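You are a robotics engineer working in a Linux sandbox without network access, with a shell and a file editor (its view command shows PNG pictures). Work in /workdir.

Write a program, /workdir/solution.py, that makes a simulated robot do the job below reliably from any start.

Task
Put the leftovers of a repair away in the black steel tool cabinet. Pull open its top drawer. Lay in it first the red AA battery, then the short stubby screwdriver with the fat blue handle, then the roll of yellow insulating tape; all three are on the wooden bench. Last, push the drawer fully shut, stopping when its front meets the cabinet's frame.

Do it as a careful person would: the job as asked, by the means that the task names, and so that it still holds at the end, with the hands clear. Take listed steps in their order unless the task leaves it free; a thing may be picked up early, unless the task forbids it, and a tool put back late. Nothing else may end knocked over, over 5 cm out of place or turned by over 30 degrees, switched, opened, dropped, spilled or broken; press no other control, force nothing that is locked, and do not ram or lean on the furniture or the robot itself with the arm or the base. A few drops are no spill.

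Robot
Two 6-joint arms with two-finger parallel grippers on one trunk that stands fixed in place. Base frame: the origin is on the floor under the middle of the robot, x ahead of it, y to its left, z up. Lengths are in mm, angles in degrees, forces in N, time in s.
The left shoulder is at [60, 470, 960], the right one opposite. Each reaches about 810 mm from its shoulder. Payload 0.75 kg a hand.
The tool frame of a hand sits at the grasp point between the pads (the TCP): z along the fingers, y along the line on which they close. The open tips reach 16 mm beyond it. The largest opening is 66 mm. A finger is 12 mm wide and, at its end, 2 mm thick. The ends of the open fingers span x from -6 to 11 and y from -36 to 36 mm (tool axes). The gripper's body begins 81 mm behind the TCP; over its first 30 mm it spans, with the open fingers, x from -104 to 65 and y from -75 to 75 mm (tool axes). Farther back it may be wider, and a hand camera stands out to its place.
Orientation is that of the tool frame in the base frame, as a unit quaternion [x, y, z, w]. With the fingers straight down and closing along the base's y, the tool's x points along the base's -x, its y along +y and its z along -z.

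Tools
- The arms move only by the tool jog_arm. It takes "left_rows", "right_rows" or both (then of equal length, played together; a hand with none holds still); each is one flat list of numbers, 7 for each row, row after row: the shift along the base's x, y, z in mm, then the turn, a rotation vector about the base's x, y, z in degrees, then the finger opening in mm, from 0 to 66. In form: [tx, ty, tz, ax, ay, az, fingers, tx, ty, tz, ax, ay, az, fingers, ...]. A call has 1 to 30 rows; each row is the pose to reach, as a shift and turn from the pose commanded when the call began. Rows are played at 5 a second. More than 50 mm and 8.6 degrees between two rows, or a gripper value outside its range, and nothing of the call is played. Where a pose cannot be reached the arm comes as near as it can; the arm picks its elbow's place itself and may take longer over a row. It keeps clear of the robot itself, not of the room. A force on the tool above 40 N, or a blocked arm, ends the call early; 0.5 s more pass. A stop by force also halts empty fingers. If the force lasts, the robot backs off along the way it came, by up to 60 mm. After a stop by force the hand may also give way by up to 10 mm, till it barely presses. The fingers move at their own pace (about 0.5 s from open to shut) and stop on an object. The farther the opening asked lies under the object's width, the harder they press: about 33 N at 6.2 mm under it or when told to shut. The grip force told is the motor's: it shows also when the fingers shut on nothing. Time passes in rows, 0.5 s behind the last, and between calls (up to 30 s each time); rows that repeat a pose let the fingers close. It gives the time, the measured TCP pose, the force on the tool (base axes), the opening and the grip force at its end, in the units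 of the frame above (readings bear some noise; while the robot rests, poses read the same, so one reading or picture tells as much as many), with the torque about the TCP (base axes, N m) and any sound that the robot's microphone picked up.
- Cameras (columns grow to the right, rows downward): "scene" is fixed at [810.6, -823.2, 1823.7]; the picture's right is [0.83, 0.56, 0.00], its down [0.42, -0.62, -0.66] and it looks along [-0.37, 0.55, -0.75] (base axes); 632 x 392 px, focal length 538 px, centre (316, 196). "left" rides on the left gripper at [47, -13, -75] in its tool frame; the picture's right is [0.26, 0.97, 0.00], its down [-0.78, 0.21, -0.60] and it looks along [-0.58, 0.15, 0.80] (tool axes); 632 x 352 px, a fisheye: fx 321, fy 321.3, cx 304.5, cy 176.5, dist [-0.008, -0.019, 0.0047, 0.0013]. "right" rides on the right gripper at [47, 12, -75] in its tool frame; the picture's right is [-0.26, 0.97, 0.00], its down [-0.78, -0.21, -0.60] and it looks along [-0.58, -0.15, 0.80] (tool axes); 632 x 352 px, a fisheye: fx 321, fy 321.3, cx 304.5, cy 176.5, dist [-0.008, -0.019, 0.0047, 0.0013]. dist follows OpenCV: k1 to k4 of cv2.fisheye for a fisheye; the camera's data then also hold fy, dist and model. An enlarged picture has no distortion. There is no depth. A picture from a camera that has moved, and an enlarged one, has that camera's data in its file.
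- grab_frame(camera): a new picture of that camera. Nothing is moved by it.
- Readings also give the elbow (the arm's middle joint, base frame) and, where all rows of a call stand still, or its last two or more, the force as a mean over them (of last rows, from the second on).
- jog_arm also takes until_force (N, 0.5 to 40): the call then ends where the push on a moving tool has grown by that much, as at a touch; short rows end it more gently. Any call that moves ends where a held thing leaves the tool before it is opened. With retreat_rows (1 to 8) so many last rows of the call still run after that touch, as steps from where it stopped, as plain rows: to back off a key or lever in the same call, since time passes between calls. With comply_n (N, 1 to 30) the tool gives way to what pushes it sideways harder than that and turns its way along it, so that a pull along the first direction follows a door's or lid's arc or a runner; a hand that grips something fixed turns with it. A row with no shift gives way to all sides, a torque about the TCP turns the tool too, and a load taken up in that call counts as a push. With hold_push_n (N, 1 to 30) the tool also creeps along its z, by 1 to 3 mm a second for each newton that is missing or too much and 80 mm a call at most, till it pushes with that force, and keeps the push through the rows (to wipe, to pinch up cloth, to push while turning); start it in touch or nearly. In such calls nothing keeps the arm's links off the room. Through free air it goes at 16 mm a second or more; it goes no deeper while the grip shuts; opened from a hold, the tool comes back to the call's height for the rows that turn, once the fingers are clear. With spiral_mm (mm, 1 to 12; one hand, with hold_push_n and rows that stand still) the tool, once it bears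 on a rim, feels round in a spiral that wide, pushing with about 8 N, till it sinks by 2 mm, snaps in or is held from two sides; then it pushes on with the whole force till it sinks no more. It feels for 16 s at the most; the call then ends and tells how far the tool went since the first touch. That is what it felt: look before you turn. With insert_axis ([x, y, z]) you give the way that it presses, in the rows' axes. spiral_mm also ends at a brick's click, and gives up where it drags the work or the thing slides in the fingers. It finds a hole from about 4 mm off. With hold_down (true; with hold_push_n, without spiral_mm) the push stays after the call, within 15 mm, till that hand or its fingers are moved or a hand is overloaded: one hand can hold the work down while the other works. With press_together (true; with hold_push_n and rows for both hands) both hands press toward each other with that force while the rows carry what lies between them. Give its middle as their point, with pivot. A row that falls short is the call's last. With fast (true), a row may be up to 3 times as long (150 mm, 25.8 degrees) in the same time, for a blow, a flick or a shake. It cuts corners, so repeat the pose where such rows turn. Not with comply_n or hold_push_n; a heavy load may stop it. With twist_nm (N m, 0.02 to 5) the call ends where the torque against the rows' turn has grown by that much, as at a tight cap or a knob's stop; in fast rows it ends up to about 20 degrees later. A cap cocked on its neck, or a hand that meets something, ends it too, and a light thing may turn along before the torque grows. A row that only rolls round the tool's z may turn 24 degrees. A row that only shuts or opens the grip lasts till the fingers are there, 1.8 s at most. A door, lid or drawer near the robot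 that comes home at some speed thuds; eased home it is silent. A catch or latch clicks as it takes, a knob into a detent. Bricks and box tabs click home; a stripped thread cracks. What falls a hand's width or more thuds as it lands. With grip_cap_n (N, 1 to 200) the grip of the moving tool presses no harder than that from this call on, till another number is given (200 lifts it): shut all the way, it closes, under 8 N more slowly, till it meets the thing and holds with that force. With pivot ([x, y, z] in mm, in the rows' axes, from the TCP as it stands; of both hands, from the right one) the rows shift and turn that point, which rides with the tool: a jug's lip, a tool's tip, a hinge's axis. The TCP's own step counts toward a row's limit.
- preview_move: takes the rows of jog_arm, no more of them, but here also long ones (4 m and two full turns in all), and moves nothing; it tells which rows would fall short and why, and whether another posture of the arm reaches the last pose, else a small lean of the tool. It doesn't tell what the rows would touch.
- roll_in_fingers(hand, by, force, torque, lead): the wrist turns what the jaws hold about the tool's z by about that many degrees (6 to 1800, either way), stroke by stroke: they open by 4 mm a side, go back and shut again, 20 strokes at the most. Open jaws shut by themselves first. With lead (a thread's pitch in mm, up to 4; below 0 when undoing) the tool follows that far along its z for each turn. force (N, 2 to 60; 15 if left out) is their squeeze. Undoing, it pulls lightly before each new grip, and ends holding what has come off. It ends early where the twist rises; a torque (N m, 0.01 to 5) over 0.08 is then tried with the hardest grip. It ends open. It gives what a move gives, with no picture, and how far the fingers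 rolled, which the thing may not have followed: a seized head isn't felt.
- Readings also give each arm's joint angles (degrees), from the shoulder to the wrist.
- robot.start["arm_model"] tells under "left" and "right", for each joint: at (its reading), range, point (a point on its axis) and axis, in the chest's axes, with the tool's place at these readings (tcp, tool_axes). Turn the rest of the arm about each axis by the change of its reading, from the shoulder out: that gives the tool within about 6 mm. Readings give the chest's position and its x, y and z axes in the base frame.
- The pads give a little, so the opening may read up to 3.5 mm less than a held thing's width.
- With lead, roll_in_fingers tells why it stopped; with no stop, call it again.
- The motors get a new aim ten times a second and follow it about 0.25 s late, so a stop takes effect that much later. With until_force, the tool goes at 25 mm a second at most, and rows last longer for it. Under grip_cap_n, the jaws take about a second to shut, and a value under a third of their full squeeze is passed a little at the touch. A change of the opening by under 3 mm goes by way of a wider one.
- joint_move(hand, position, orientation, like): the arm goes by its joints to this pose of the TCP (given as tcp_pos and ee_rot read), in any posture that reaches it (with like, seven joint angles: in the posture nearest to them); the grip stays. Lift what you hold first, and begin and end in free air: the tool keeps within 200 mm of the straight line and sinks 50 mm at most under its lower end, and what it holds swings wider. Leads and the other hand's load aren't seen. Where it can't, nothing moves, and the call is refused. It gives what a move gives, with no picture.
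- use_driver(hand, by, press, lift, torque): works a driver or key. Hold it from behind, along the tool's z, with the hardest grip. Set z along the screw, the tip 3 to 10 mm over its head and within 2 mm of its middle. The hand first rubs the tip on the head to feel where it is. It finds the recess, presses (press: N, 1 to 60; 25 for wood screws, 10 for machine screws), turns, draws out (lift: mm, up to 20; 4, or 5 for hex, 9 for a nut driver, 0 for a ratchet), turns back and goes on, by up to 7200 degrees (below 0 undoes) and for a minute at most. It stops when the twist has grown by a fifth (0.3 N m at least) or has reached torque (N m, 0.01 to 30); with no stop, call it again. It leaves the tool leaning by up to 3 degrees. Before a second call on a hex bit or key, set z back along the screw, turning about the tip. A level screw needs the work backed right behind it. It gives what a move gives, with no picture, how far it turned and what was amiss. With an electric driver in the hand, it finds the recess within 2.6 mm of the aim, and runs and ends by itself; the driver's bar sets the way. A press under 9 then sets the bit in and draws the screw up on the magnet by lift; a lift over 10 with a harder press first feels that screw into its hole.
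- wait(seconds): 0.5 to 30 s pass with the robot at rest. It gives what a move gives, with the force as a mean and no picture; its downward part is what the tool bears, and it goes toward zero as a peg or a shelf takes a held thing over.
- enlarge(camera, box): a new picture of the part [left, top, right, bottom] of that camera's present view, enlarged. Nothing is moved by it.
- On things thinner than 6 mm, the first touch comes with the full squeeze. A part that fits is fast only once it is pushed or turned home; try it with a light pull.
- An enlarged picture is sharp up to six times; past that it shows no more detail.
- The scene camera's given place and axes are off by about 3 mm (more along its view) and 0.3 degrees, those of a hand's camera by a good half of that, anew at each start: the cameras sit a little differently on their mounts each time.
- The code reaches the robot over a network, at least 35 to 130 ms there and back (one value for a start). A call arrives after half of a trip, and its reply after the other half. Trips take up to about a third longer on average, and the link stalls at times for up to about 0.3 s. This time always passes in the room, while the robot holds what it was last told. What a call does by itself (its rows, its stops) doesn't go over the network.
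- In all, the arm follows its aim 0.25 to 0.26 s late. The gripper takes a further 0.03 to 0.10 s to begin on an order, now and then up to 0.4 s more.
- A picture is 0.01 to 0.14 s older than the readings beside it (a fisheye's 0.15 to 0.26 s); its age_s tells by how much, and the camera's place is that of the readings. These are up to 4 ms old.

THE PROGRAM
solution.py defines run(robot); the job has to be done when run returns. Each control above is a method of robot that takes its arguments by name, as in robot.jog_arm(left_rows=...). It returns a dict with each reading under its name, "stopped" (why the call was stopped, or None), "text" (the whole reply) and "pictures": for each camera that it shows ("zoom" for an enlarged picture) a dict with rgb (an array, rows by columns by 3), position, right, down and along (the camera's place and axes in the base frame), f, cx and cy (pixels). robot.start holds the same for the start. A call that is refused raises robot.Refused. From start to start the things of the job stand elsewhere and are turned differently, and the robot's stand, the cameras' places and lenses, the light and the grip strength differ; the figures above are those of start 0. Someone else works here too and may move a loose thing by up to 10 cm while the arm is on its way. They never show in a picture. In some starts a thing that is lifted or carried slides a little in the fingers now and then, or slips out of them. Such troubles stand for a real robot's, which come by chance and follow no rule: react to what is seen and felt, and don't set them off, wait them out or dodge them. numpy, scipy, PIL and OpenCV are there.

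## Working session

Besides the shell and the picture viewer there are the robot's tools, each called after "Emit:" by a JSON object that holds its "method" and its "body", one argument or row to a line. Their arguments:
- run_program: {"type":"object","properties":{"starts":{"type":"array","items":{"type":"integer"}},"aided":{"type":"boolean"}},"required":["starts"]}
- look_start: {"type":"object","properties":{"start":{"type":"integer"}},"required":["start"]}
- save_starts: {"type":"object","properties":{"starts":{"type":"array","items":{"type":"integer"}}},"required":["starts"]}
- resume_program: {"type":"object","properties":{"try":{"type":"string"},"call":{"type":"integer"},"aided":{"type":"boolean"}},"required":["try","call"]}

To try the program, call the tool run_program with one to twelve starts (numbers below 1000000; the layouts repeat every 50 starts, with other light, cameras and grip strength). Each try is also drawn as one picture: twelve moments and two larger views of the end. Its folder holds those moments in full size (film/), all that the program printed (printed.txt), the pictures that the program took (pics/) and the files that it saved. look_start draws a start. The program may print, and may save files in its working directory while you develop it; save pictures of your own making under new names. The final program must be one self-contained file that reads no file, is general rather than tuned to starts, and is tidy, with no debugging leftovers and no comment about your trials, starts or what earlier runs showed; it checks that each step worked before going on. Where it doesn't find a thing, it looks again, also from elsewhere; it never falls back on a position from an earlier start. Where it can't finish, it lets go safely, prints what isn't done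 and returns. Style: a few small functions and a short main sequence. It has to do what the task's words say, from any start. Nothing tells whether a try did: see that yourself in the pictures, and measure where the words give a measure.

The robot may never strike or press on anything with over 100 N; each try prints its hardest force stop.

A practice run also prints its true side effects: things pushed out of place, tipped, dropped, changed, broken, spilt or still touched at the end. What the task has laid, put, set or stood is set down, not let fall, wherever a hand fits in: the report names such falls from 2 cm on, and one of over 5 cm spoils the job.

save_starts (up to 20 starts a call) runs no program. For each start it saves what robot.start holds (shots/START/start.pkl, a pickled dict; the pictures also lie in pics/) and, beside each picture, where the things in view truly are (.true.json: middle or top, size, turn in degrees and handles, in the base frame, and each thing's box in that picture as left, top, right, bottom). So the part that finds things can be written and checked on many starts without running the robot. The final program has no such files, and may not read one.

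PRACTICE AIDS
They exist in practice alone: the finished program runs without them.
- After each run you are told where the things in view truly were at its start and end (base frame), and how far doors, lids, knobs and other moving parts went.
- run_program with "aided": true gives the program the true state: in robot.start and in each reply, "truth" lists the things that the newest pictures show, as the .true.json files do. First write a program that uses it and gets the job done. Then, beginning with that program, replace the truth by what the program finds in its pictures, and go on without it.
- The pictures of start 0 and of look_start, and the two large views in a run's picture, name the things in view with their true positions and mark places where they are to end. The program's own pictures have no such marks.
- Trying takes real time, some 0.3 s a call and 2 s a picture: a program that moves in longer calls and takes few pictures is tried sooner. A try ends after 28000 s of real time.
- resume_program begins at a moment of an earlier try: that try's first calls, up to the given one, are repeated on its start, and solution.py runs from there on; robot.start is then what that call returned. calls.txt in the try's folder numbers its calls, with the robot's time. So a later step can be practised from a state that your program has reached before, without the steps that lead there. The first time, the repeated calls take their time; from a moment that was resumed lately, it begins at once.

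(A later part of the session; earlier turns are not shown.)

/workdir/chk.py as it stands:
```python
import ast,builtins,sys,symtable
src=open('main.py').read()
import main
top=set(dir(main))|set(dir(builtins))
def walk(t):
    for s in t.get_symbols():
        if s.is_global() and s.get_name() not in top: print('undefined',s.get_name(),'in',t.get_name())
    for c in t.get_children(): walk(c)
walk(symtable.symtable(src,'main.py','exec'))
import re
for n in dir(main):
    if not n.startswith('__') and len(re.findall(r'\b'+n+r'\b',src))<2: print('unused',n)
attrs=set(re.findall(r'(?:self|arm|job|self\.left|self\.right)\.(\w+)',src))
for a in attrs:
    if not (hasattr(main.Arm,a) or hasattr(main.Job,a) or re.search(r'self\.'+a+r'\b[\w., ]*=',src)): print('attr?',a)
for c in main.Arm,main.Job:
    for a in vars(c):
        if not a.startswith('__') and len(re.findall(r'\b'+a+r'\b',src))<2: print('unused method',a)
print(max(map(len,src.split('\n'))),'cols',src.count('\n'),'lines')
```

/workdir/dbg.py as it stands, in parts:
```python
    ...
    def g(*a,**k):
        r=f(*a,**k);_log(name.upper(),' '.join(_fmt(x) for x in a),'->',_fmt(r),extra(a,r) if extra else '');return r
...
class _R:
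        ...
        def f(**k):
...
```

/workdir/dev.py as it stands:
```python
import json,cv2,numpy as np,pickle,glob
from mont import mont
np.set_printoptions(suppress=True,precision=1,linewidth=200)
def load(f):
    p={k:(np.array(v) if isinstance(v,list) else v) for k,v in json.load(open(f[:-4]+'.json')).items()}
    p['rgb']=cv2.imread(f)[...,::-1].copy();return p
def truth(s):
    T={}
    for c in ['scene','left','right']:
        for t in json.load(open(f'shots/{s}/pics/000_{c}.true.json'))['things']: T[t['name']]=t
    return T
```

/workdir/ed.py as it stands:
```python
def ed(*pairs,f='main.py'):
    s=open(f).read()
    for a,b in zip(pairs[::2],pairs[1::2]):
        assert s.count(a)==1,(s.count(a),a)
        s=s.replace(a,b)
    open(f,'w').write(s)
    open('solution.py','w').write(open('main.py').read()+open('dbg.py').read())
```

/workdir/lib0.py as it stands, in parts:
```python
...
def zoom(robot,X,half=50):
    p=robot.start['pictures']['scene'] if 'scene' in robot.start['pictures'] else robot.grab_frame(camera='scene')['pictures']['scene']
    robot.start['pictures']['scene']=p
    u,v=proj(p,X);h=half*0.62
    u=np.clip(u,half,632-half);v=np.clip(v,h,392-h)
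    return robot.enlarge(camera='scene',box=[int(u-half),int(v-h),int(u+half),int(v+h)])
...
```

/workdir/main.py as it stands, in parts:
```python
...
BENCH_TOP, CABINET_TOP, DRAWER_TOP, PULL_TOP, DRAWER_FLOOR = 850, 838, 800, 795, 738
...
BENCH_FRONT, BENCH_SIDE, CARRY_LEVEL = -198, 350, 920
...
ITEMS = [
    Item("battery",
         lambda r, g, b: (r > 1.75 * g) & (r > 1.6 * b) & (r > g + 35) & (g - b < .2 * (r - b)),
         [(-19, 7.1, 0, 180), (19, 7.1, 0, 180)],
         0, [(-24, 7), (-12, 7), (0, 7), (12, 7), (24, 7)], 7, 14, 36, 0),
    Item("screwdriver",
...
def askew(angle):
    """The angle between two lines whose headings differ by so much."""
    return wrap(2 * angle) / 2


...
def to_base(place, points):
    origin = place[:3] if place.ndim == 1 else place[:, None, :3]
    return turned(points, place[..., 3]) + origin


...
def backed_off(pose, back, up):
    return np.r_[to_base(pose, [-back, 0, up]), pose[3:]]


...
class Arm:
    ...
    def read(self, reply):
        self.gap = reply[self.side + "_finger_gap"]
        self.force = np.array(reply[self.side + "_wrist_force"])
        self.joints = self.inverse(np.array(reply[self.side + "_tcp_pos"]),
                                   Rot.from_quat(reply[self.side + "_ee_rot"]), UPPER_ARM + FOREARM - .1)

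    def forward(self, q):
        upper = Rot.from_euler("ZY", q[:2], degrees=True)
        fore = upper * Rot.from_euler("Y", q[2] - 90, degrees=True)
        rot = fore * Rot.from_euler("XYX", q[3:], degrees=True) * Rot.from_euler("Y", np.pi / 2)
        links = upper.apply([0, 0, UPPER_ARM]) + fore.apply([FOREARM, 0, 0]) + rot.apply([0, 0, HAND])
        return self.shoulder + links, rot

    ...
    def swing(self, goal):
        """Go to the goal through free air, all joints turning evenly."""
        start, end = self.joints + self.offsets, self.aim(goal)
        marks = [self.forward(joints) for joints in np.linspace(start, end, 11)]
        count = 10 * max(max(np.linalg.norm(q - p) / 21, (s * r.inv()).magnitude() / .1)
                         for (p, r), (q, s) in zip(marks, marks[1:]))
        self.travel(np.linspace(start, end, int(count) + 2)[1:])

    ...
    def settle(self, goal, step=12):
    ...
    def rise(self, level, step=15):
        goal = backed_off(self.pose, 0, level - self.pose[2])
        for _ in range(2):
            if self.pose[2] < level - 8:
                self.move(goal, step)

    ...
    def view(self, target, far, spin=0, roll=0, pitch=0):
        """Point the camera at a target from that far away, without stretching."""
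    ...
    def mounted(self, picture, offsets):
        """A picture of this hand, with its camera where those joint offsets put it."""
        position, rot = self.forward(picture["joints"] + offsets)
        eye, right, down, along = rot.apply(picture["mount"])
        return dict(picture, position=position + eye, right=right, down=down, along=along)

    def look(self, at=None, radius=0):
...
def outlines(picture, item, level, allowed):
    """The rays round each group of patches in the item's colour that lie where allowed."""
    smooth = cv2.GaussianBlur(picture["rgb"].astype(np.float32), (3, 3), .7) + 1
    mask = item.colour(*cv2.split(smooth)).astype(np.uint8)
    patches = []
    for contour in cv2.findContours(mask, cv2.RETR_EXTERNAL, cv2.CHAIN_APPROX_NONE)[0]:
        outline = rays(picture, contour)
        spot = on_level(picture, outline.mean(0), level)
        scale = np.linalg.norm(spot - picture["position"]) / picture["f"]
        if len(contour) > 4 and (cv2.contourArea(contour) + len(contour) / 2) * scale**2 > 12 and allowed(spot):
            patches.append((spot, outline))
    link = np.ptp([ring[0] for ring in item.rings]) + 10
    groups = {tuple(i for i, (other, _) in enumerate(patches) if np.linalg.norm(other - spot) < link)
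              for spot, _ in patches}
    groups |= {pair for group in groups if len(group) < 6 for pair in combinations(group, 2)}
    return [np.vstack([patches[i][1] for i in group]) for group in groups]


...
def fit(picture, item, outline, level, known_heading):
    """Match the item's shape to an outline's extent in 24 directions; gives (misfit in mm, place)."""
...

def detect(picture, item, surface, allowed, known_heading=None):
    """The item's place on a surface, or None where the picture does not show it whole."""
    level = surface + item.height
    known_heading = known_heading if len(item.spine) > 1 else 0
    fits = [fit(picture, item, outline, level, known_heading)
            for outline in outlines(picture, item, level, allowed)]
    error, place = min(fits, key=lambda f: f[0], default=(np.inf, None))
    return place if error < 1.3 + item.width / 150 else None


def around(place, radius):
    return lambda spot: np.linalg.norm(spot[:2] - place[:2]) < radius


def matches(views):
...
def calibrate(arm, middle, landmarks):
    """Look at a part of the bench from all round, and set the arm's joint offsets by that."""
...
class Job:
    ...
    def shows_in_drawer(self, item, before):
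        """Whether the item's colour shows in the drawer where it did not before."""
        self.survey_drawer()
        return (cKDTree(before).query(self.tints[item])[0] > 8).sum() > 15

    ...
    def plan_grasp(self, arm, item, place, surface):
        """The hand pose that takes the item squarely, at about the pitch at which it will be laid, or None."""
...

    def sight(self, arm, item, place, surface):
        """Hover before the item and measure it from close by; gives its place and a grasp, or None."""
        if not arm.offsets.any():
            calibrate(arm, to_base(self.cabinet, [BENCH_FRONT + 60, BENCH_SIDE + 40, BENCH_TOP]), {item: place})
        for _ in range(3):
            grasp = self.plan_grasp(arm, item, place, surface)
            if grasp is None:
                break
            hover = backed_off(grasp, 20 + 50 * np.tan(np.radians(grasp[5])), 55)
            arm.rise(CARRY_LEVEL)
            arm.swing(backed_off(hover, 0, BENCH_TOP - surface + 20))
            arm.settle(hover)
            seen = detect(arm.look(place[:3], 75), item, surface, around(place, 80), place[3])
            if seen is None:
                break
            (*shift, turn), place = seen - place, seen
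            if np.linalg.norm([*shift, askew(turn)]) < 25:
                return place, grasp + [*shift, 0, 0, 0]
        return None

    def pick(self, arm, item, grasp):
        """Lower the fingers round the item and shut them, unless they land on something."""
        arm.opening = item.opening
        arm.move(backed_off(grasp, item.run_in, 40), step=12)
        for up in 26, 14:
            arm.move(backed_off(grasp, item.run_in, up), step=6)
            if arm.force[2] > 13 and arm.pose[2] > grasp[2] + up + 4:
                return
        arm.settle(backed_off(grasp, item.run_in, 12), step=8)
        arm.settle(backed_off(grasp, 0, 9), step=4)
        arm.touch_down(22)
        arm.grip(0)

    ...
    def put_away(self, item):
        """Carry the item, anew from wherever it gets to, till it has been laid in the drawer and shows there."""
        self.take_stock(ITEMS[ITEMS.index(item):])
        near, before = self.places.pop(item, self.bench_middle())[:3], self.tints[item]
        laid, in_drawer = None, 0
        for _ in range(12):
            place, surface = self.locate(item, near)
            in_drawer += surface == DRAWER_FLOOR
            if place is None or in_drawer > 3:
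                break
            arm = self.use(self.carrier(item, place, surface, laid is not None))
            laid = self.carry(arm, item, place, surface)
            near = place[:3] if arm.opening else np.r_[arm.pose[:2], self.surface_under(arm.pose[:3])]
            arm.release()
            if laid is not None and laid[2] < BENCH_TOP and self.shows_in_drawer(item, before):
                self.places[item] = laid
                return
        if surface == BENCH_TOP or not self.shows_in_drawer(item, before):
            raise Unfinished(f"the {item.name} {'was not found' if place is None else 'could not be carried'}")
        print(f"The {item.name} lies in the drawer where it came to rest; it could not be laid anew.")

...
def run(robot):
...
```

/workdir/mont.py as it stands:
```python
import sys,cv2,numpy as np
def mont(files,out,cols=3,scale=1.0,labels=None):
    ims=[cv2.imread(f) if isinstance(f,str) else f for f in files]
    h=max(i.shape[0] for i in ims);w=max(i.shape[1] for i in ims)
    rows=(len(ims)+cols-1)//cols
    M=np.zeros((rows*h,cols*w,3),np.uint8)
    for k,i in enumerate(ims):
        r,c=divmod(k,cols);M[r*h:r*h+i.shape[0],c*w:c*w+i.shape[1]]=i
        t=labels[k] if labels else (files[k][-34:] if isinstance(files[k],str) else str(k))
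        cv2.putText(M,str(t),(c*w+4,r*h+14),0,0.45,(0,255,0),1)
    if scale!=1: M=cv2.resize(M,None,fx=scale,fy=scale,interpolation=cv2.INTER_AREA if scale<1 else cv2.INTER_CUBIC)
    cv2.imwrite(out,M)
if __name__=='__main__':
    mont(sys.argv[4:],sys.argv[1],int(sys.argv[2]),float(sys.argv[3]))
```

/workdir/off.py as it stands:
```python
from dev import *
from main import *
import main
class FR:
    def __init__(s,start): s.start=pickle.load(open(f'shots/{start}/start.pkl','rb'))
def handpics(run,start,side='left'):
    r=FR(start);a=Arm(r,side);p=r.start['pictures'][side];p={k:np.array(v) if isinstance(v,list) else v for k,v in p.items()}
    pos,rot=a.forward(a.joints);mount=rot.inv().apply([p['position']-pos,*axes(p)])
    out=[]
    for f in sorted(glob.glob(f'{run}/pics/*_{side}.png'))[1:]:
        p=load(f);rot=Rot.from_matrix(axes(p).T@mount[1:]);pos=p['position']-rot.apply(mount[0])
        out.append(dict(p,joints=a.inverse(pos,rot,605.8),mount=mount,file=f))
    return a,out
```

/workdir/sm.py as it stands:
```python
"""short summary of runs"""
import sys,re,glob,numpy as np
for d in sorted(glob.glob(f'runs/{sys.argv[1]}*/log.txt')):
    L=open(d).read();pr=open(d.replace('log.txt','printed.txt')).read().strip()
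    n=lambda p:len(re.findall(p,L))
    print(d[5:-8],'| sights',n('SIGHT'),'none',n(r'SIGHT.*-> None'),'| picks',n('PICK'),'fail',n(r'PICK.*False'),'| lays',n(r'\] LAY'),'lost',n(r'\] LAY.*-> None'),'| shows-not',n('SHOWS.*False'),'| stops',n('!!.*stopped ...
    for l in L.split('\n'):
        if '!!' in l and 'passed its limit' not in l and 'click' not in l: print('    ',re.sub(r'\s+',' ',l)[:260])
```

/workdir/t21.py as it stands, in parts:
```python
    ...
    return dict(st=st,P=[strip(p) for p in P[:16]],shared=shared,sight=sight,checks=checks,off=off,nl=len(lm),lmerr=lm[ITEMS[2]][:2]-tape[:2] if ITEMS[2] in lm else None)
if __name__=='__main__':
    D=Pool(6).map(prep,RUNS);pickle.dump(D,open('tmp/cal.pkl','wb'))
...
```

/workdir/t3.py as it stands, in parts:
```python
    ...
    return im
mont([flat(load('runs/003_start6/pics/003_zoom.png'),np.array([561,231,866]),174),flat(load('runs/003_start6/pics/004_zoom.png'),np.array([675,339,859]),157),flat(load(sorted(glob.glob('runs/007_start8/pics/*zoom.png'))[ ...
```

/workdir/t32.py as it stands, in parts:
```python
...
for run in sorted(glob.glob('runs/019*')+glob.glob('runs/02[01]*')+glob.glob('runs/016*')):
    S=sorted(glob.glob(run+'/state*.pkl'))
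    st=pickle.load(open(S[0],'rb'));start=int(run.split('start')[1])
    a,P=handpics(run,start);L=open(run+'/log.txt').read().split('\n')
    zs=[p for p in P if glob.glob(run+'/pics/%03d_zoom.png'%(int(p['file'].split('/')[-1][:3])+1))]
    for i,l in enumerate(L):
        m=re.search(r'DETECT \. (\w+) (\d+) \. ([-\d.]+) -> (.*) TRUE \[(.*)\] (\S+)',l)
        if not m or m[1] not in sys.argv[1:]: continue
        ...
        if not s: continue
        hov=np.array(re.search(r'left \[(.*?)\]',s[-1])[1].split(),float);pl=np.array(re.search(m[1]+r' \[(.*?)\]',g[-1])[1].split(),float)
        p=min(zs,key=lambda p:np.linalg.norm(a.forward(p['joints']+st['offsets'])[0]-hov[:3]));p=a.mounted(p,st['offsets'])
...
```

```bash
cd /workdir && cp main.py tmp/main_v7.py; python3 sm.py 025 | grep -v '^  ' | cut -c1-170; grep CALIB runs/025_start52/log.txt; n=$(grep -n 'PUT_AWAY' runs/025_start52/log.txt | head -1 | cut -d: -f1); tail -n +$n runs/025_start52/log.txt | tr -s ' ' | grep -v -E 'PLAN_LAY|FIT' | head -22 | cut -c1-330; python3 sm.py 025 | grep '^  ' | cut -c1-260 | tail -5
```

```text
025_start109 | sights 4 none 1 | picks 3 fail 0 | lays 3 lost 0 | shows-not 0 | stops 0 | heard ['click'] | gaps ['25.6', '12.7', '33.1', '61.0'] 
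025_start51 | sights 3 none 0 | picks 3 fail 0 | lays 3 lost 0 | shows-not 0 | stops 0 | heard ['click'] | gaps ['27.0', '13.0', '33.6', '59.8'] 
025_start52 | sights 13 none 12 | picks 1 fail 0 | lays 1 lost 0 | shows-not 0 | stops 0 | heard [] | gaps ['24.8', '13.0'] Stopped: the screwdriver could not be carried.
025_start53 | sights 3 none 0 | picks 3 fail 0 | lays 3 lost 0 | shows-not 0 | stops 0 | heard ['click'] | gaps ['26.3', '13.3', '33.7', '59.8'] 
025_start55 | sights 3 none 0 | picks 3 fail 0 | lays 3 lost 0 | shows-not 0 | stops 0 | heard ['click'] | gaps ['24.5', '13.2', '34.3', '60.6'] 
025_start57 | sights 3 none 0 | picks 3 fail 0 | lays 3 lost 0 | shows-not 0 | stops 0 | heard ['click'] | gaps ['24.2', '13.1', '34.1', '60.0'] 
025_start63 | sights 3 none 0 | picks 3 fail 0 | lays 3 lost 0 | shows-not 0 | stops 1 | heard ['click'] | gaps ['24.5', '13.3', '34.2', '58.7'] 
025_start69 | sights 3 none 0 | picks 3 fail 0 | lays 3 lost 0 | shows-not 0 | stops 2 | heard ['click'] | gaps ['26.7', '13.1', '34.3', '59.5'] 
[29 32s] CALIBRATE [-0.7  0.3 -0.3  4.4 -0.1  0.6] 14 sightings
[167 253s] PUT_AWAY . battery -> None TRUE [439.0, -75.0, 745.0] 125.0 tilt 39
[169 253s] DETECT . screwdriver 850 . -> [730.8 303.8 867.1 235.8] TRUE [732.0, 299.0, 866.0] -122.0 tilt 0
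[169 253s] DETECT . tape 850 . -> [726.6 170.5 859.9 0.5] TRUE [726.0, 169.0, 859.0] -58.0 tilt 0
[171 253s] DETECT . screwdriver 850 . -> [732.2 303.2 866.8 234.1] TRUE [732.0, 299.0, 866.0] -122.0 tilt 0
[171 253s] LOCATE . screwdriver [730.8 303.8 867.1] -> ([732.2 303.2 866.8 234.1],850) 
[172 255s] jog r 1 [-0.2 0.6 -1.9] -> [ 340.4 -590.2 1029.2] F [2 0 7] gap 0.0 q [107 0 83 -23]
[172 255s] PLAN_GRASP . left screwdriver [732.2 303.2 866.8 234.1] 850 -> [731.3 303.6 870.3 41.1 -15. 40. ] 
[173 270s] jog l 17 [310.6 154.3 -1.9] -> [677.6 258.2 926.3] F [-25 12 -1] gap 66.1 q [ 44 -33 64 85]
[174 270s] jog l 1 [3.2 3.3 2.6] -> [681.8 261.2 912.6] F [ 24 -14 0] gap 66.1 q [ 46 -33 60 88]
[175 271s] jog l 1 [-1.9 -2.2 5.8] -> [680.2 262.5 915.1] F [-9 6 -7] gap 66.1 q [ 46 -33 62 87]
[176 272s] jog l 1 [ 0.4 -1.1 3.4] -> [681.2 261.6 918.7] F [-9 6 -6] gap 66.1 q [ 45 -33 62 86]
[176 272s] SETTLE left [684.6 262.9 925.3 41.1 -15. 40. ] -> None off [ 0.9 0.1 0.2 0.5 0.7 -0.1]
[179 273s] DETECT . screwdriver 850 . 234.09 -> None TRUE [732.0, 299.0, 866.0] -122.0 tilt 0
[179 273s] SIGHT . left screwdriver [732.2 303.2 866.8 234.1] 850 -> None 
[181 273s] DETECT . screwdriver 850 . -> [732.4 303.3 866.7 234.1] TRUE [732.0, 299.0, 866.0] -122.0 tilt 0
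[181 273s] LOCATE . screwdriver [732.2 303.2 866.8] -> ([732.4 303.3 866.7 234.1],850) 
[182 274s] jog r 1 [-1.7 0.7 6.5] -> [ 340.5 -589.2 1027. ] F [12 -4 2] gap 0.0 q [107 0 83 -24]
[182 274s] PLAN_GRASP . left screwdriver [732.4 303.3 866.7 234.1] 850 -> [731.5 303.7 869.9 41.1 -15. 42.5] 
[183 286s] jog l 1 [-4. -1.7 18.4] -> [679. 257.4 931.6] F [ 30 -15 -1] gap 66.1 q [ 45 -35 62 88]
[184 287s] jog l 2 [ -1.1 2.7 -14. ] -> [676.6 261.8 917.8] F [ 30 -16 -1] gap 66.1 q [ 49 -37 60 90]
[185 288s] jog l 1 [ 1.2 -1.2 -0.1] -> [677.5 259.8 918.7] F [ 28 -16 -2] gap 66.1 q [ 49 -37 59 90]
[185 288s] SETTLE left [681.9 260.5 924.9 41.1 -15. 42.5] -> None off [-0. -0.3 1.1 -0.2 0.1 0.1]
```

```bash
cd /workdir && P=runs/025_start52/pics; L=$(ls $P/*_left.png | tail -3 | head -1); n=$(basename $L | cut -c1-3); Z=$P/$(printf %03d $((10#$n+1)))_zoom.png; echo $L $Z; python3 mont.py tmp/m.png 2 .9 $L $Z; grep -c "FIT . screwdriver.*23[0-9]\.[0-9]* ->" runs/025_start52/log.txt; grep "FIT . screwdriver" runs/025_start52/log.txt | grep -v None | tr -s ' ' | head -8
```

```text
runs/025_start52/pics/288_left.png runs/025_start52/pics/289_zoom.png
15
[179 273s] FIT . screwdriver <(401, 3)> 867 234.09 -> (1.82,[752.5 331.5 849. 238.9]) 
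[188 289s] FIT . screwdriver <(429, 3)> 867 234.14 -> (1.79,[751.8 332.3 850.1 241.9]) 
[197 304s] FIT . screwdriver <(418, 3)> 867 234.18 -> (1.85,[753.5 332.9 849.8 241. ]) 
[205 319s] FIT . screwdriver <(422, 3)> 867 234.13 -> (1.85,[753.2 332.8 849.9 241.7]) 
[214 334s] FIT . screwdriver <(407, 3)> 867 234.12 -> (1.87,[753.9 333.3 849.6 241. ]) 
[222 350s] FIT . screwdriver <(397, 3)> 867 235.48 -> (1.92,[749.8 332.4 848.9 244.5]) 
[233 367s] FIT . screwdriver <(407, 3)> 867 233.82 -> (1.92,[751.5 331.8 848.6 241.5]) 
[233 367s] FIT . screwdriver <(350, 3)> 867 233.82 -> (2.20,[752.3 333.3 847.5 241.9]) 
```

View /workdir/tmp/m.png

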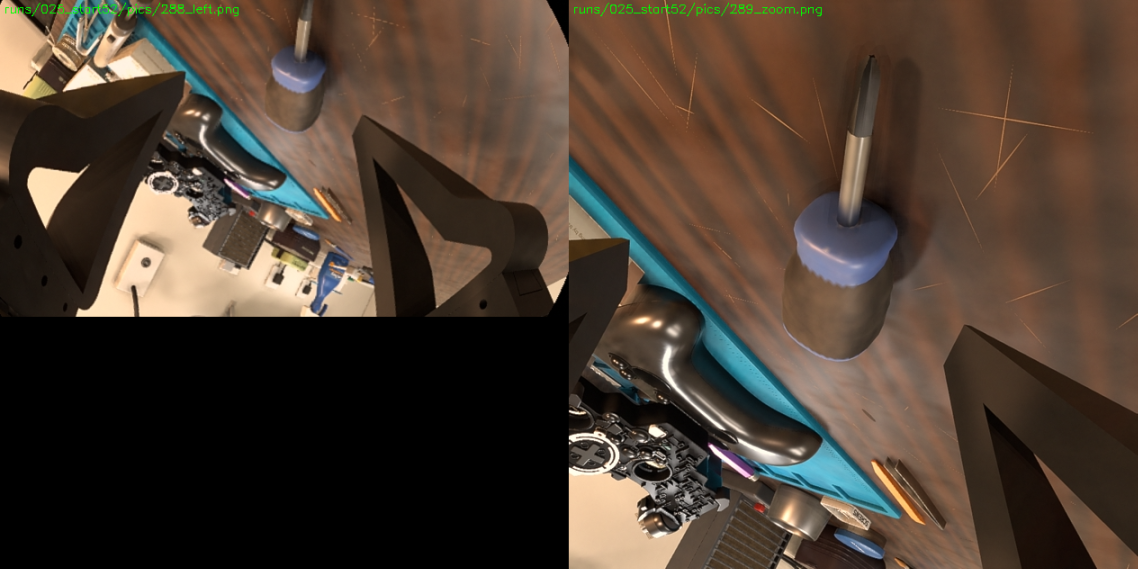

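```bash
cd /workdir && cat > t33.py <<'EOF'
from off import *
import re,sys
from multiprocessing import Pool
CASTS=[.87,1,1.12,1.25]
def job(run):
    out=[]
    S=sorted(glob.glob(run+'/state*.pkl'))
    if not S: return out
    st=pickle.load(open(S[0],'rb'));start=int(run.split('start')[1])
    a,P=handpics(run,start%50);L=open(run+'/log.txt').read().split('\n')
    zs=[p for p in P if glob.glob(run+'/pics/%03d_zoom.png'%(int(p['file'].split('/')[-1][:3])+1))]
    done=set()
    for i,l in enumerate(L):
        m=re.search(r'DETECT \. (\w+) (\d+) \. ([-\d.]+) -> (.*) TRUE \[(.*)\] (\S+)',l)
        if not m or m[1] in done: continue
        s=[x for x in L[i-8:i] if 'SETTLE left' in x];g=[x for x in L[:i] if 'PLAN_GRASP . left' in x]
        if not s: continue
        hov=np.array(re.search(r'left \[(.*?)\]',s[-1])[1].split(),float);pl=np.array(re.search(m[1]+r' \[(.*?)\]',g[-1])[1].split(),float)
        T=np.array(m[5].split(','),float)
        if np.linalg.norm(T-pl[:3])>25: continue
        done.add(m[1])
        p=min(zs,key=lambda p:np.linalg.norm(a.forward(p['joints']+st['offsets'])[0]-hov[:3]));p=a.mounted(p,st['offsets'])
        z=load(run+'/pics/%03d_zoom.png'%(int(p['file'].split('/')[-1][:3])+1));z=dict(z,**{k:p[k] for k in ("position","right","down","along")})
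        k=[it.name for it in ITEMS].index(m[1]);it=ITEMS[k];lev=int(m[2])+it.height
        sc=load(sorted(glob.glob(run+'/pics/*zoom.png'))[0]);j=Job.__new__(Job);j.__dict__.update(st)
        o=f'{m[1][:4]} {run[5:].replace("start",""):8}'
        for pic,h,al in (z,pl[3],around(pl,80)),(sc,None,j.over_bench):
            for c in CASTS:
                q=dict(pic,rgb=pic['rgb']*np.array([1/c,1,c]))
                F=sorted([fit(q,it,ol,lev,h if k<2 else 0) for ol in outlines(q,it,lev,al)[:12]],key=lambda f:f[0])
                o+=f' {F[0][0]:.1f}/{np.linalg.norm(F[0][1][:2]-T[:2]):.0f}'.ljust(8) if F else ' -      '
            o+='|'
        out.append(o)
    return out
if __name__=='__main__':
    R=sorted(sum([glob.glob(f'runs/{x}*') for x in sys.argv[1:]],[]))
    print('\n'.join(sorted(sum(Pool(8).map(job,R),[]))))
EOF
time OMP_NUM_THREADS=1 python3 t33.py 024 025 020
```

```text
batt 020_12   0.3/18  0.3/18  0.4/18  0.3/18 | 0.6/9   0.7/8   0.7/9   0.8/9  |
batt 020_14   0.5/25  0.5/25  0.5/25  0.5/25 | 0.5/47  0.5/47  0.5/47  0.5/48 |
batt 020_6    0.4/4   0.4/4   0.5/5   0.4/4  | 0.9/14  0.8/14  0.8/14  0.8/14 |
batt 020_7    0.3/4   0.3/5   0.3/5   0.4/4  | 0.4/8   0.4/8   0.4/8   0.4/8  |
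batt 020_8    0.4/7   0.4/7   0.4/7   0.4/6  | 0.6/18  0.6/18  0.6/18  0.6/18 |
batt 020_9    0.3/21  0.4/20  0.4/21  0.4/22 | 0.4/3   0.4/3   0.4/3   0.5/3  |
batt 024_50   0.3/8   0.3/8   0.3/8   0.3/7  | 0.6/9   0.6/9   0.7/9   0.8/9  |
batt 024_54   0.2/15  0.2/15  0.3/14  0.2/16 | 0.6/5   0.6/5   0.6/5   0.7/5  |
batt 024_59   0.3/13  0.3/13  0.3/15  0.3/16 | 0.6/17  0.7/18  0.7/17  0.8/17 |
batt 024_60   0.5/26  0.5/26  0.5/27  0.6/28 | 0.4/73  0.5/73  0.5/73  0.6/73 |
batt 024_65   0.3/14  0.4/15  0.3/14  0.4/14 | 0.9/10  0.7/10  0.9/9   0.9/9  |
batt 024_66   0.4/13  0.3/13  0.4/13  0.4/14 | 0.6/5   0.6/5   0.6/5   0.7/5  |
batt 024_67   0.8/27  0.8/28  0.8/27  0.8/28 | 0.5/9   0.6/8   0.6/8   0.6/8  |
batt 024_68   0.2/6   0.2/6   0.2/7   0.3/7  | 0.8/3   0.8/3   0.7/3   0.8/3  |
batt 025_109  0.4/17  0.5/17  0.5/19  0.6/23 | 0.7/6   0.7/6   0.7/6   0.7/6  |
batt 025_51   0.2/13  0.3/13  0.3/13  0.3/14 | 0.4/15  0.4/16  0.6/16  0.6/16 |
batt 025_52   0.3/11  0.3/11  0.3/11  0.3/11 | 0.8/4   0.7/4   0.8/4   0.9/4  |
batt 025_53   0.3/8   0.3/7   0.4/7   0.4/6  | 0.5/7   0.5/7   0.6/7   0.5/7  |
batt 025_55   0.3/3   0.3/2   0.3/3   0.3/4  | 0.5/13  0.5/12  0.6/13  0.7/12 |
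batt 025_57   0.2/5   0.2/6   0.2/6   0.3/5  | 0.7/5   0.6/5   0.8/4   0.8/5  |
batt 025_63   0.3/16  0.3/16  0.3/16  0.3/16 | 0.4/5   0.4/4   0.5/4   0.6/4  |
batt 025_69   0.4/17  0.3/17  0.6/22  2.1/56 | 0.6/8   0.7/8   0.9/8   0.8/8  |
scre 020_12   1.2/13  0.4/8   0.3/8   1.9/10 | 3.3/28  3.2/26  3.1/26  2.0/283|
scre 020_14   4.1/40  0.7/9   0.5/8   0.4/7  | 2.4/8   0.6/8   0.5/8   0.7/8  |
scre 020_6    1.2/7   0.5/1   0.4/1   0.4/2  | -       0.8/86  0.4/87  2.5/227|
scre 020_7    0.4/7   0.3/7   0.4/8   0.4/8  | 3.4/19  1.8/8   0.8/7   3.5/438|
scre 020_8    0.5/10  0.4/11  0.4/12  0.4/12 | 3.6/36  1.1/24  0.7/11  0.7/11 |
scre 020_9    0.8/7   0.5/3   0.5/4   0.5/5  | 2.8/69  0.7/69  0.6/69  4.1/298|
scre 024_50   1.5/2   0.5/5   0.8/11  0.9/12 | 2.0/6   0.6/2   0.7/3   2.4/5  |
scre 024_54   0.8/16  0.6/4   0.6/5   0.7/6  | 4.4/28  1.1/13  0.6/1   3.3/262|
scre 024_59   0.6/6   0.5/6   0.5/7   0.6/8  | 3.0/22  1.0/10  0.8/10  1.8/358|
scre 024_60   0.5/15  0.4/13  0.4/12  0.4/12 | 1.4/3   0.6/4   0.6/4   3.3/238|
scre 024_65   4.8/45  0.5/3   0.4/1   3.1/52 | -       -       3.5/23  1.0/6  |
scre 024_66   2.5/20  0.5/10  0.8/11  2.5/18 | 4.2/25  1.8/18  1.0/4   2.5/214|
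scre 024_67   0.6/11  0.5/10  0.6/11  0.6/11 | 2.1/6   0.8/5   0.8/5   0.9/5  |
scre 024_68   2.0/20  0.7/6   0.4/7   0.4/7  | 2.4/83  0.8/80  0.8/80  0.7/80 |
scre 025_109  0.6/1   0.5/3   0.6/5   0.6/6  | 4.0/17  0.6/4   0.6/5   3.2/72 |
scre 025_51   0.5/8   0.5/6   0.6/4   0.6/2  | 4.5/13  3.0/15  0.6/11  2.7/150|
scre 025_52   -       1.8/38  0.6/14  0.5/12 | 2.2/9   0.7/5   0.5/4   3.2/174|
scre 025_53   1.1/4   0.4/9   0.4/10  0.4/11 | 3.3/5   0.5/4   0.5/5   4.5/1  |
scre 025_55   0.5/4   0.4/4   0.5/4   0.5/5  | 4.0/26  0.6/11  0.5/11  2.4/8  |
scre 025_57   0.4/7   0.4/8   0.5/9   0.5/9  | 2.9/16  0.9/6   0.7/6   0.7/6  |
scre 025_63   1.3/24  0.5/10  0.5/9   0.6/8  | 6.1/25  1.2/2   0.8/3   4.1/311|
scre 025_69   0.8/4   0.5/3   0.5/5   0.5/7  | 2.3/8   0.5/7   0.5/8   3.6/107|
tape 020_12   0.3/7   0.2/7   0.2/7   0.3/8  | 1.1/11  1.4/11  1.4/11  1.4/12 |
tape 020_14   0.2/11  0.2/11  0.2/11  0.2/11 | 0.3/10  0.4/9   0.4/9   0.4/9  |
tape 020_6    0.1/2   0.1/2   0.1/2   0.1/2  | 0.4/6   0.5/6   0.5/6   0.5/5  |
tape 020_7    0.2/8   0.2/8   0.2/8   0.2/8  | 0.4/6   0.3/6   0.3/6   0.3/6  |
tape 020_8    0.3/12  0.3/12  0.3/12  0.3/12 | 0.4/11  0.4/11  0.4/11  2.3/15 |
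tape 020_9    0.2/1   0.2/1   0.2/1   0.3/1  | 0.3/4   0.4/5   0.4/5   0.4/4  |
tape 024_50   0.2/7   0.2/7   0.2/7   0.3/7  | 0.3/1   0.4/2   0.4/2   0.4/2  |
tape 024_54   0.4/3   0.4/3   0.4/3   0.5/3  | 0.4/1   0.4/2   0.4/2   1.9/5  |
tape 024_59   0.1/7   0.1/7   0.1/7   0.1/7  | 0.5/11  0.4/11  0.4/11  0.4/11 |
tape 024_60   0.1/14  0.1/14  0.1/13  0.1/13 | 0.4/5   0.4/5   0.4/5   0.4/5  |
tape 024_65   0.1/0   0.1/0   0.1/0   0.1/0  | 0.5/8   0.4/8   0.4/8   0.4/8  |
tape 024_66   0.1/11  0.1/11  0.1/11  0.1/11 | 0.2/4   0.2/4   0.3/4   0.3/4  |
tape 024_67   0.2/12  0.2/12  0.2/12  0.3/11 | 0.5/6   0.4/6   1.0/8   1.1/12 |
tape 024_68   0.3/6   0.3/6   0.3/6   0.3/6  | 0.5/5   0.4/5   0.4/6   0.5/6  |
tape 025_109  0.1/1   0.1/1   0.1/1   0.1/1  | 0.4/63  0.4/63  0.5/63  0.4/63 |
tape 025_51   0.2/10  0.2/10  0.2/10  0.3/10 | 0.4/11  0.5/11  0.5/11  0.5/11 |
tape 025_53   0.2/12  0.2/12  0.2/12  0.2/12 | 0.2/3   0.2/3   0.2/3   1.0/4  |
tape 025_55   0.2/3   0.2/3   0.2/3   0.3/3  | 0.3/8   0.2/8   1.5/9   1.7/9  |
tape 025_57   0.3/8   0.3/8   0.4/8   0.4/8  | 0.4/6   0.4/6   0.5/6   0.9/5  |
tape 025_63   0.2/14  0.2/14  0.2/13  0.2/13 | 0.4/4   0.4/4   0.5/4   0.3/4  |
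tape 025_69   0.2/2   0.2/2   0.2/2   0.2/0  | 0.3/5   0.4/5   0.3/5   0.3/5  |
real	0m33.204s
user	1m2.392s
sys	0m1.242s
```

```bash
cd /workdir && python3 - <<'EOF'
from ed import ed
s=open('main.py').read()
a=s.index('def detect(');b=s.index('def around(')
s=s[:a]+'''def detect(picture, item, surface, allowed, known_heading=None):
    """The item's place on a surface, or None where no white balance of the picture shows it whole."""
    level, best = surface + item.height, (1.3 + item.width / 150, None)
    known_heading = known_heading if len(item.spine) > 1 else 0
    for cool in 1, 1.12, 1.25, .88:
        balanced = dict(picture, rgb=picture["rgb"] * np.array([1 / cool, 1, cool]))
        for outline in outlines(balanced, item, level, allowed):
            best = min(best, fit(picture, item, outline, level, known_heading), key=lambda f: f[0])
        if best[0] < .7:
            break
    return best[1]


'''+s[b:]
a=s.index('    def sight(');b=s.index('    def pick(')
s=s[:a]+'''    def inspect(self, arm, item, place, surface, grasp):
        """Hover before the grasp; gives the item's place as seen from there, or else from above, or None."""
        def hover():
            pose = backed_off(grasp, 20 + 50 * np.tan(np.radians(grasp[5])), 55)
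            arm.rise(CARRY_LEVEL)
            arm.swing(backed_off(pose, 0, BENCH_TOP - surface + 20))
            arm.settle(pose)

        def measure():
            return detect(arm.look(place[:3], 75), item, surface, around(place, 80), place[3])

        hover()
        seen = measure()
        if seen is None:
            arm.rise(CARRY_LEVEL)
            arm.view(place[:3], BENCH_TOP + 210 - surface, 0, 0, grasp[5] / 3)
            seen = measure()
            if seen is not None:
                hover()
        return seen

    def sight(self, arm, item, place, surface):
        """Measure the item from close by till it lies where expected; gives its place and a grasp, or None."""
        if not arm.offsets.any():
            calibrate(arm, to_base(self.cabinet, [BENCH_FRONT + 60, BENCH_SIDE + 40, BENCH_TOP]), {item: place})
        for _ in range(3):
            grasp = self.plan_grasp(arm, item, place, surface)
            seen = None if grasp is None else self.inspect(arm, item, place, surface, grasp)
            if seen is None:
                break
            (*shift, turn), place = seen - place, seen
            if np.linalg.norm([*shift, askew(turn)]) < 25:
                return place, grasp + [*shift, 0, 0, 0]
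        return None

'''+s[b:]
open('main.py','w').write(s)
ed('''        if surface == BENCH_TOP or not self.shows_in_drawer(item, before):
''','''        if surface == BENCH_TOP or not self.shows_in_drawer(item, before) and place is None:
''',
'''    groups |= {pair for group in groups if len(group) < 6 for pair in combinations(group, 2)}
    return [np.vstack([patches[i][1] for i in group]) for group in groups]
''','''    groups |= {pair for group in groups if len(group) < 6 for pair in combinations(group, 2)}
    return [np.vstack([patches[i][1] for i in group]) for group in groups if len(group) < 8]
''')
EOF
python3 chk.py; cat >> solution.py <<'EOF'
_det=detect;_C={'n':0}
def detect(p,item,surface,allowed,known=None):
    r=_det(p,item,surface,allowed,known)
    if known is not None and 'mount' not in p:
        _C['n']+=1
        if _C['n']%2:return None
    return r
EOF
cat > pin.py <<'EOF'
import re,glob,sys
for f in sorted(sum([glob.glob(f'runs/{x}*/log.txt') for x in sys.argv[1:]],[])):
    L=re.sub(r'\[ +','[',re.sub(r' +',' ',open(f).read()))
    for m in re.finditer(r'FIND_PULL.*?-> ([\d.]+).*?FEEL right.*?True at \[(\S+) \S+ (\S+) .*?F \[(\S+) .*?GRIP right 66 -> None \S+ at \[(\S+) \S+ ([\d.]+) ?\].*?GRIP right 0 -> None (\S+) at \[(\S+) \S+ ([\d.]+) ?\]',L,re.S):
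        z,fx,fz,F,ox,oz,g,gx,gz=map(float,m.groups())
        print(f[5:-8],f'felt dz {fz-z:5.1f} F {F:5.0f} | opened dx {ox-fx:5.1f} dz {oz-z:5.1f} | gripped dx {gx-fx:5.1f} dz {gz-z:5.1f} gap {g}')
EOF
python3 pin.py 025
```

```text
unused run
118 cols 1006 lines
025_start109 felt dz  -0.8 F   -24 | opened dx  -4.6 dz  -4.4 | gripped dx  23.4 dz  -0.3 gap 25.6
025_start51 felt dz  -2.6 F   -21 | opened dx  -3.6 dz  -5.1 | gripped dx  23.3 dz  -1.0 gap 27.0
025_start52 felt dz   0.2 F   -28 | opened dx  -3.6 dz  -4.3 | gripped dx  23.0 dz   2.9 gap 24.8
025_start53 felt dz  -1.4 F   -25 | opened dx  -3.1 dz  -2.3 | gripped dx  22.9 dz  -0.9 gap 26.3
025_start55 felt dz  -1.4 F   -21 | opened dx  -4.7 dz  -6.6 | gripped dx  23.3 dz   1.9 gap 24.5
025_start57 felt dz  -3.0 F   -19 | opened dx  -3.7 dz  -6.2 | gripped dx  22.9 dz   5.2 gap 24.2
025_start63 felt dz  -0.3 F   -27 | opened dx  -3.7 dz  -3.8 | gripped dx  23.6 dz   4.3 gap 24.5
025_start69 felt dz  -1.2 F   -30 | opened dx  -5.2 dz  -7.0 | gripped dx  23.2 dz  -0.1 gap 26.7
```

Emit:
{"method": "run_program", "body": {
  "starts": [52,100,61],
  "aided": true
}}

```text
start 52: the program ran to its end; ended at 517 s after 357 calls; force stops 0; side effects: none; picture: runs/026_start52/film.png
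truly, at the start (base frame, mm): top drawer cabinet drawer middle [837.0, -215.0, 751.0], slid to 0.0 (shut 0.0, open 435.0); aa battery middle [607.0, 331.0, 857.0], turned 141.0 degrees; stubby screwdriver middle [718.0, 277.0, 866.0], turned -122.0 degrees; insulating tape middle [726.0, 169.0, 859.0], turned -58.0 degrees
truly, at the end (base frame, mm): top drawer cabinet drawer middle [837.0, -215.0, 751.0], slid to -0.0 (shut 0.0, open 435.0); stubby screwdriver middle [784.0, -102.0, 754.0], turned 137.0 degrees; insulating tape middle [928.0, -21.0, 747.0], turned -80.0 degrees
truly, parts that move: top drawer cabinet drawer slides from 0 (shut) to 435 (open) mm: 0 at the start, 0 to 400.8 on the way, -0 at the end; solder sucker plunger slides from 0 (shut) to 36 (open) mm: -0 at the start, -0 to -0 on the way, -0 at the end; tweezers leg turns from 0 (shut) to 4 (open) degrees: -0 at the start, -0 to -0 on the way, -0 at the end; forceps arm turns from 0 (shut) to 32 (open) degrees: 0 at the start, 0 to 0 on the way, 0 at the end; tilt lock knob turns from 0 (shut) to 180 (open) degrees: 0 at the start, 0 to 0 on the way, 0 at the end; holder cradle turns from 0 (shut) to 40 (open) degrees: -0 at the start, -0 to -0 on the way, -0 at the end; second drawer cabinet drawer slides from 0 (shut) to 435 (open) mm: 0 at the start, 0 to 0 on the way, 0 at the end; third drawer cabinet drawer slides from 0 (shut) to 435 (open) mm: 0 at the start, 0 to 0 on the way, 0 at the end

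start 100: the program ran to its end; ended at 854 s after 623 calls; force stops 0; side effects: none; picture: runs/026_start100/film.png
truly, at the start (base frame, mm): top drawer cabinet drawer middle [737.0, -315.0, 751.0], slid to 0.0 (shut 0.0, open 435.0); aa battery middle [384.0, 274.0, 857.0], turned -163.0 degrees; stubby screwdriver middle [495.0, 199.0, 866.0], turned -175.0 degrees; insulating tape middle [618.0, 178.0, 859.0], turned 140.0 degrees
truly, at the end (base frame, mm): top drawer cabinet drawer middle [737.0, -315.0, 751.0], slid to -0.0 (shut 0.0, open 435.0); insulating tape middle [781.0, -400.0, 747.0], turned -2.0 degrees; yellow front shell middle [684.0, -520.0, 846.0], turned -90.0 degrees; tweezers middle [691.0, 432.0, 853.0], turned -90.0 degrees; tweezers leg middle [696.0, 430.0, 853.0], turned to -0.0 degrees (shut 0.0, open 4.0); pry tool middle [716.0, 445.0, 852.0], turned -94.0 degrees
truly, parts that move: top drawer cabinet drawer slides from 0 (shut) to 435 (open) mm: 0 at the start, 0 to 310.1 on the way, -0 at the end; tweezers leg turns from 0 (shut) to 4 (open) degrees: -0 at the start, -0 to -0 on the way, -0 at the end; solder sucker plunger slides from 0 (shut) to 36 (open) mm: -0 at the start, -0 to -0 on the way, -0 at the end; forceps arm turns from 0 (shut) to 32 (open) degrees: 0 at the start, 0 to 0 on the way, 0 at the end; tilt lock knob turns from 0 (shut) to 180 (open) degrees: 0 at the start, 0 to 0 on the way, 0 at the end; holder cradle turns from 0 (shut) to 40 (open) degrees: -0 at the start, -0 to -0 on the way, -0 at the end; solder sucker release button slides from 0 (shut) to 2 (open) mm: -0 at the start, -0 to -0 on the way, -0 at the end; long jaw clamp screw turns from 0 (shut) to 720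 (open) degrees: 1.3 at the start, 1.3 to 1.3 on the way, 1.3 at the end

start 61: the program ran to its end; ended at 532 s after 388 calls; force stops 1, the hardest at 40 N; side effects: none; picture: runs/026_start61/film.png
truly, at the start (base frame, mm): top drawer cabinet drawer middle [837.0, -165.0, 751.0], slid to 0.0 (shut 0.0, open 435.0); aa battery middle [476.0, 346.0, 857.0], turned -117.0 degrees; stubby screwdriver middle [600.0, 376.0, 866.0], turned 62.0 degrees; insulating tape middle [722.0, 351.0, 859.0], turned -133.0 degrees
truly, at the end (base frame, mm): top drawer cabinet drawer middle [837.0, -165.0, 751.0], slid to -0.0 (shut 0.0, open 435.0); aa battery middle [912.0, 22.0, 745.0], turned 135.0 degrees; insulating tape middle [793.0, -86.0, 747.0], turned 174.0 degrees
truly, parts that move: top drawer cabinet drawer slides from 0 (shut) to 435 (open) mm: 0 at the start, 0 to 413.7 on the way, -0 at the end; solder sucker plunger slides from 0 (shut) to 36 (open) mm: -0 at the start, -0 to -0 on the way, -0 at the end; solder sucker release button slides from 0 (shut) to 2 (open) mm: -0 at the start, -0 to -0 on the way, -0 at the end; forceps arm turns from 0 (shut) to 32 (open) degrees: 0 at the start, 0 to 0 on the way, 0 at the end; tweezers leg turns from 0 (shut) to 4 (open) degrees: -0 at the start, -0 to -0 on the way, -0 at the end; tilt lock knob turns from 0 (shut) to 180 (open) degrees: 0 at the start, 0 to 0 on the way, 0 at the end; holder cradle turns from 0 (shut) to 40 (open) degrees: -0 at the start, -0 to -0 on the way, -0 at the end; second drawer cabinet drawer slides from 0 (shut) to 435 (open) mm: 0 at the start, 0 to 0 on the way, 0 at the end
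```

```bash
cd /workdir && cp main.py tmp/main_v8.py; python3 sm.py 026 | cut -c1-200; grep -h -E "DETECT . \w+ 850 . [-0-9]|PICK.*False" runs/026*/log.txt | tr -s ' ' | cut -c1-105 | cut -d' ' -f3,5,9-; grep -h PUT_AWAY runs/026*/log.txt | tr -s ' ' | cut -d' ' -f5,8-
```

```text
026_start100 | sights 8 none 0 | picks 8 fail 1 | lays 7 lost 0 | shows-not 0 | stops 0 | heard ['click'] | gaps ['24.3', '12.7', '13.0', '12.9', '34.3', '33.3', '59.1', '59.9'] 
026_start52 | sights 3 none 0 | picks 3 fail 0 | lays 3 lost 0 | shows-not 0 | stops 0 | heard ['click'] | gaps ['24.9', '13.2', '37.9', '60.8'] 
026_start61 | sights 3 none 0 | picks 3 fail 0 | lays 3 lost 0 | shows-not 0 | stops 1 | heard ['click'] | gaps ['26.0', '12.8', '33.1', '60.9'] 
DETECT battery -> [372.3 269.3 855.8 16.8] TRUE [384.0, 274.0, 857.0] -163.0 til
DETECT battery -> [370.6 266.7 856.3 16.9] TRUE [384.0, 274.0, 857.0] -163.0 til
DETECT battery -> [392.7 91.5 852.4 241.8] TRUE [390.0, 84.0, 857.0] 61.0 tilt 
DETECT battery -> [391.5 89.9 852.7 241.3] TRUE [390.0, 84.0, 857.0] 61.0 tilt 
PICK right 863.2 58.7 0. 25. ] -> None False
DETECT battery -> [451.4 100.1 856.8 358.4] TRUE [456.0, 106.0, 857.0] -1.0 til
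DETECT battery -> [452. 98. 854.8 178.2] TRUE [456.0, 106.0, 857.0] -1.0 tilt 1
DETECT battery -> [398.9 94.7 852. 240.8] TRUE [400.0, 96.0, 857.0] -120.0 tilt
DETECT battery -> [397.3 93. 852.2 420.5] TRUE [400.0, 96.0, 857.0] -120.0 tilt
DETECT screwdriver -> [507. 194.8 871.3 183.8] TRUE [521.0, 201.0, 866.0] -175.
DETECT screwdriver -> [507. 195.9 873.3 182. ] TRUE [521.0, 201.0, 866.0] -175.
DETECT screwdriver -> [391. 80.5 865.3 70.4] TRUE [394.0, 84.0, 866.0] 70.0 tilt
DETECT screwdriver -> [390.5 80.4 865.1 70.7] TRUE [394.0, 84.0, 866.0] 70.0 til
DETECT tape -> [603.7 171.2 863. -0.2] TRUE [618.0, 178.0, 859.0] 140.0 tilt 0
DETECT tape -> [604.1 170.7 863.3 179.9] TRUE [618.0, 178.0, 859.0] 140.0 tilt 
DETECT tape -> [391.6 80.3 861.1 179.8] TRUE [395.0, 83.0, 859.0] 49.0 tilt 0
DETECT tape -> [390.8 80.3 861.2 179.8] TRUE [395.0, 83.0, 859.0] 49.0 tilt 0
DETECT battery -> [610.5 339.6 853.5 142.4] TRUE [607.0, 331.0, 857.0] 141.0 ti
DETECT battery -> [607.7 341.6 854.4 -37.9] TRUE [607.0, 331.0, 857.0] 141.0 ti
DETECT screwdriver -> [738.5 308. 863.9 235. ] TRUE [732.0, 299.0, 866.0] -122.
DETECT screwdriver -> [732.4 309.5 868.4 236.3] TRUE [732.0, 299.0, 866.0] -122
DETECT tape -> [729. 177.7 861.3 180. ] TRUE [726.0, 169.0, 859.0] -58.0 tilt 0
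DETECT tape -> [728.6 177.7 860.8 180.1] TRUE [726.0, 169.0, 859.0] -58.0 tilt 0
DETECT battery -> [485.9 337.4 854.4 243. ] TRUE [476.0, 346.0, 857.0] -117.0 ti
DETECT battery -> [485.8 331.8 855.7 242.4] TRUE [476.0, 346.0, 857.0] -117.0 ti
DETECT screwdriver -> [596.5 342.1 867.1 60.8] TRUE [588.0, 353.0, 866.0] 62.0 t
DETECT screwdriver -> [595.1 342.5 868.2 62.5] TRUE [588.0, 353.0, 866.0] 62.0 t
DETECT tape -> [730.9 340. 860.6 180. ] TRUE [722.0, 351.0, 859.0] -133.0 tilt 0
DETECT tape -> [730.8 339.9 860.7 179.8] TRUE [722.0, 351.0, 859.0] -133.0 tilt 0
battery TRUE [463.0, -222.0, 745.0] -147.0 tilt 153
screwdriver TRUE [436.0, -305.0, 754.0] 13.0 tilt 22
tape TRUE [471.0, -400.0, 747.0] -2.0 tilt 0
battery TRUE [460.0, -74.0, 745.0] 126.0 tilt 51
screwdriver TRUE [406.0, -120.0, 753.0] 137.0 tilt 0
tape TRUE [530.0, -21.0, 747.0] -80.0 tilt 0
battery TRUE [498.0, 23.0, 745.0] 135.0 tilt 13
screwdriver TRUE [439.0, -24.0, 753.0] -55.0 tilt 0
tape TRUE [379.0, -86.0, 747.0] 174.0 tilt 0
```

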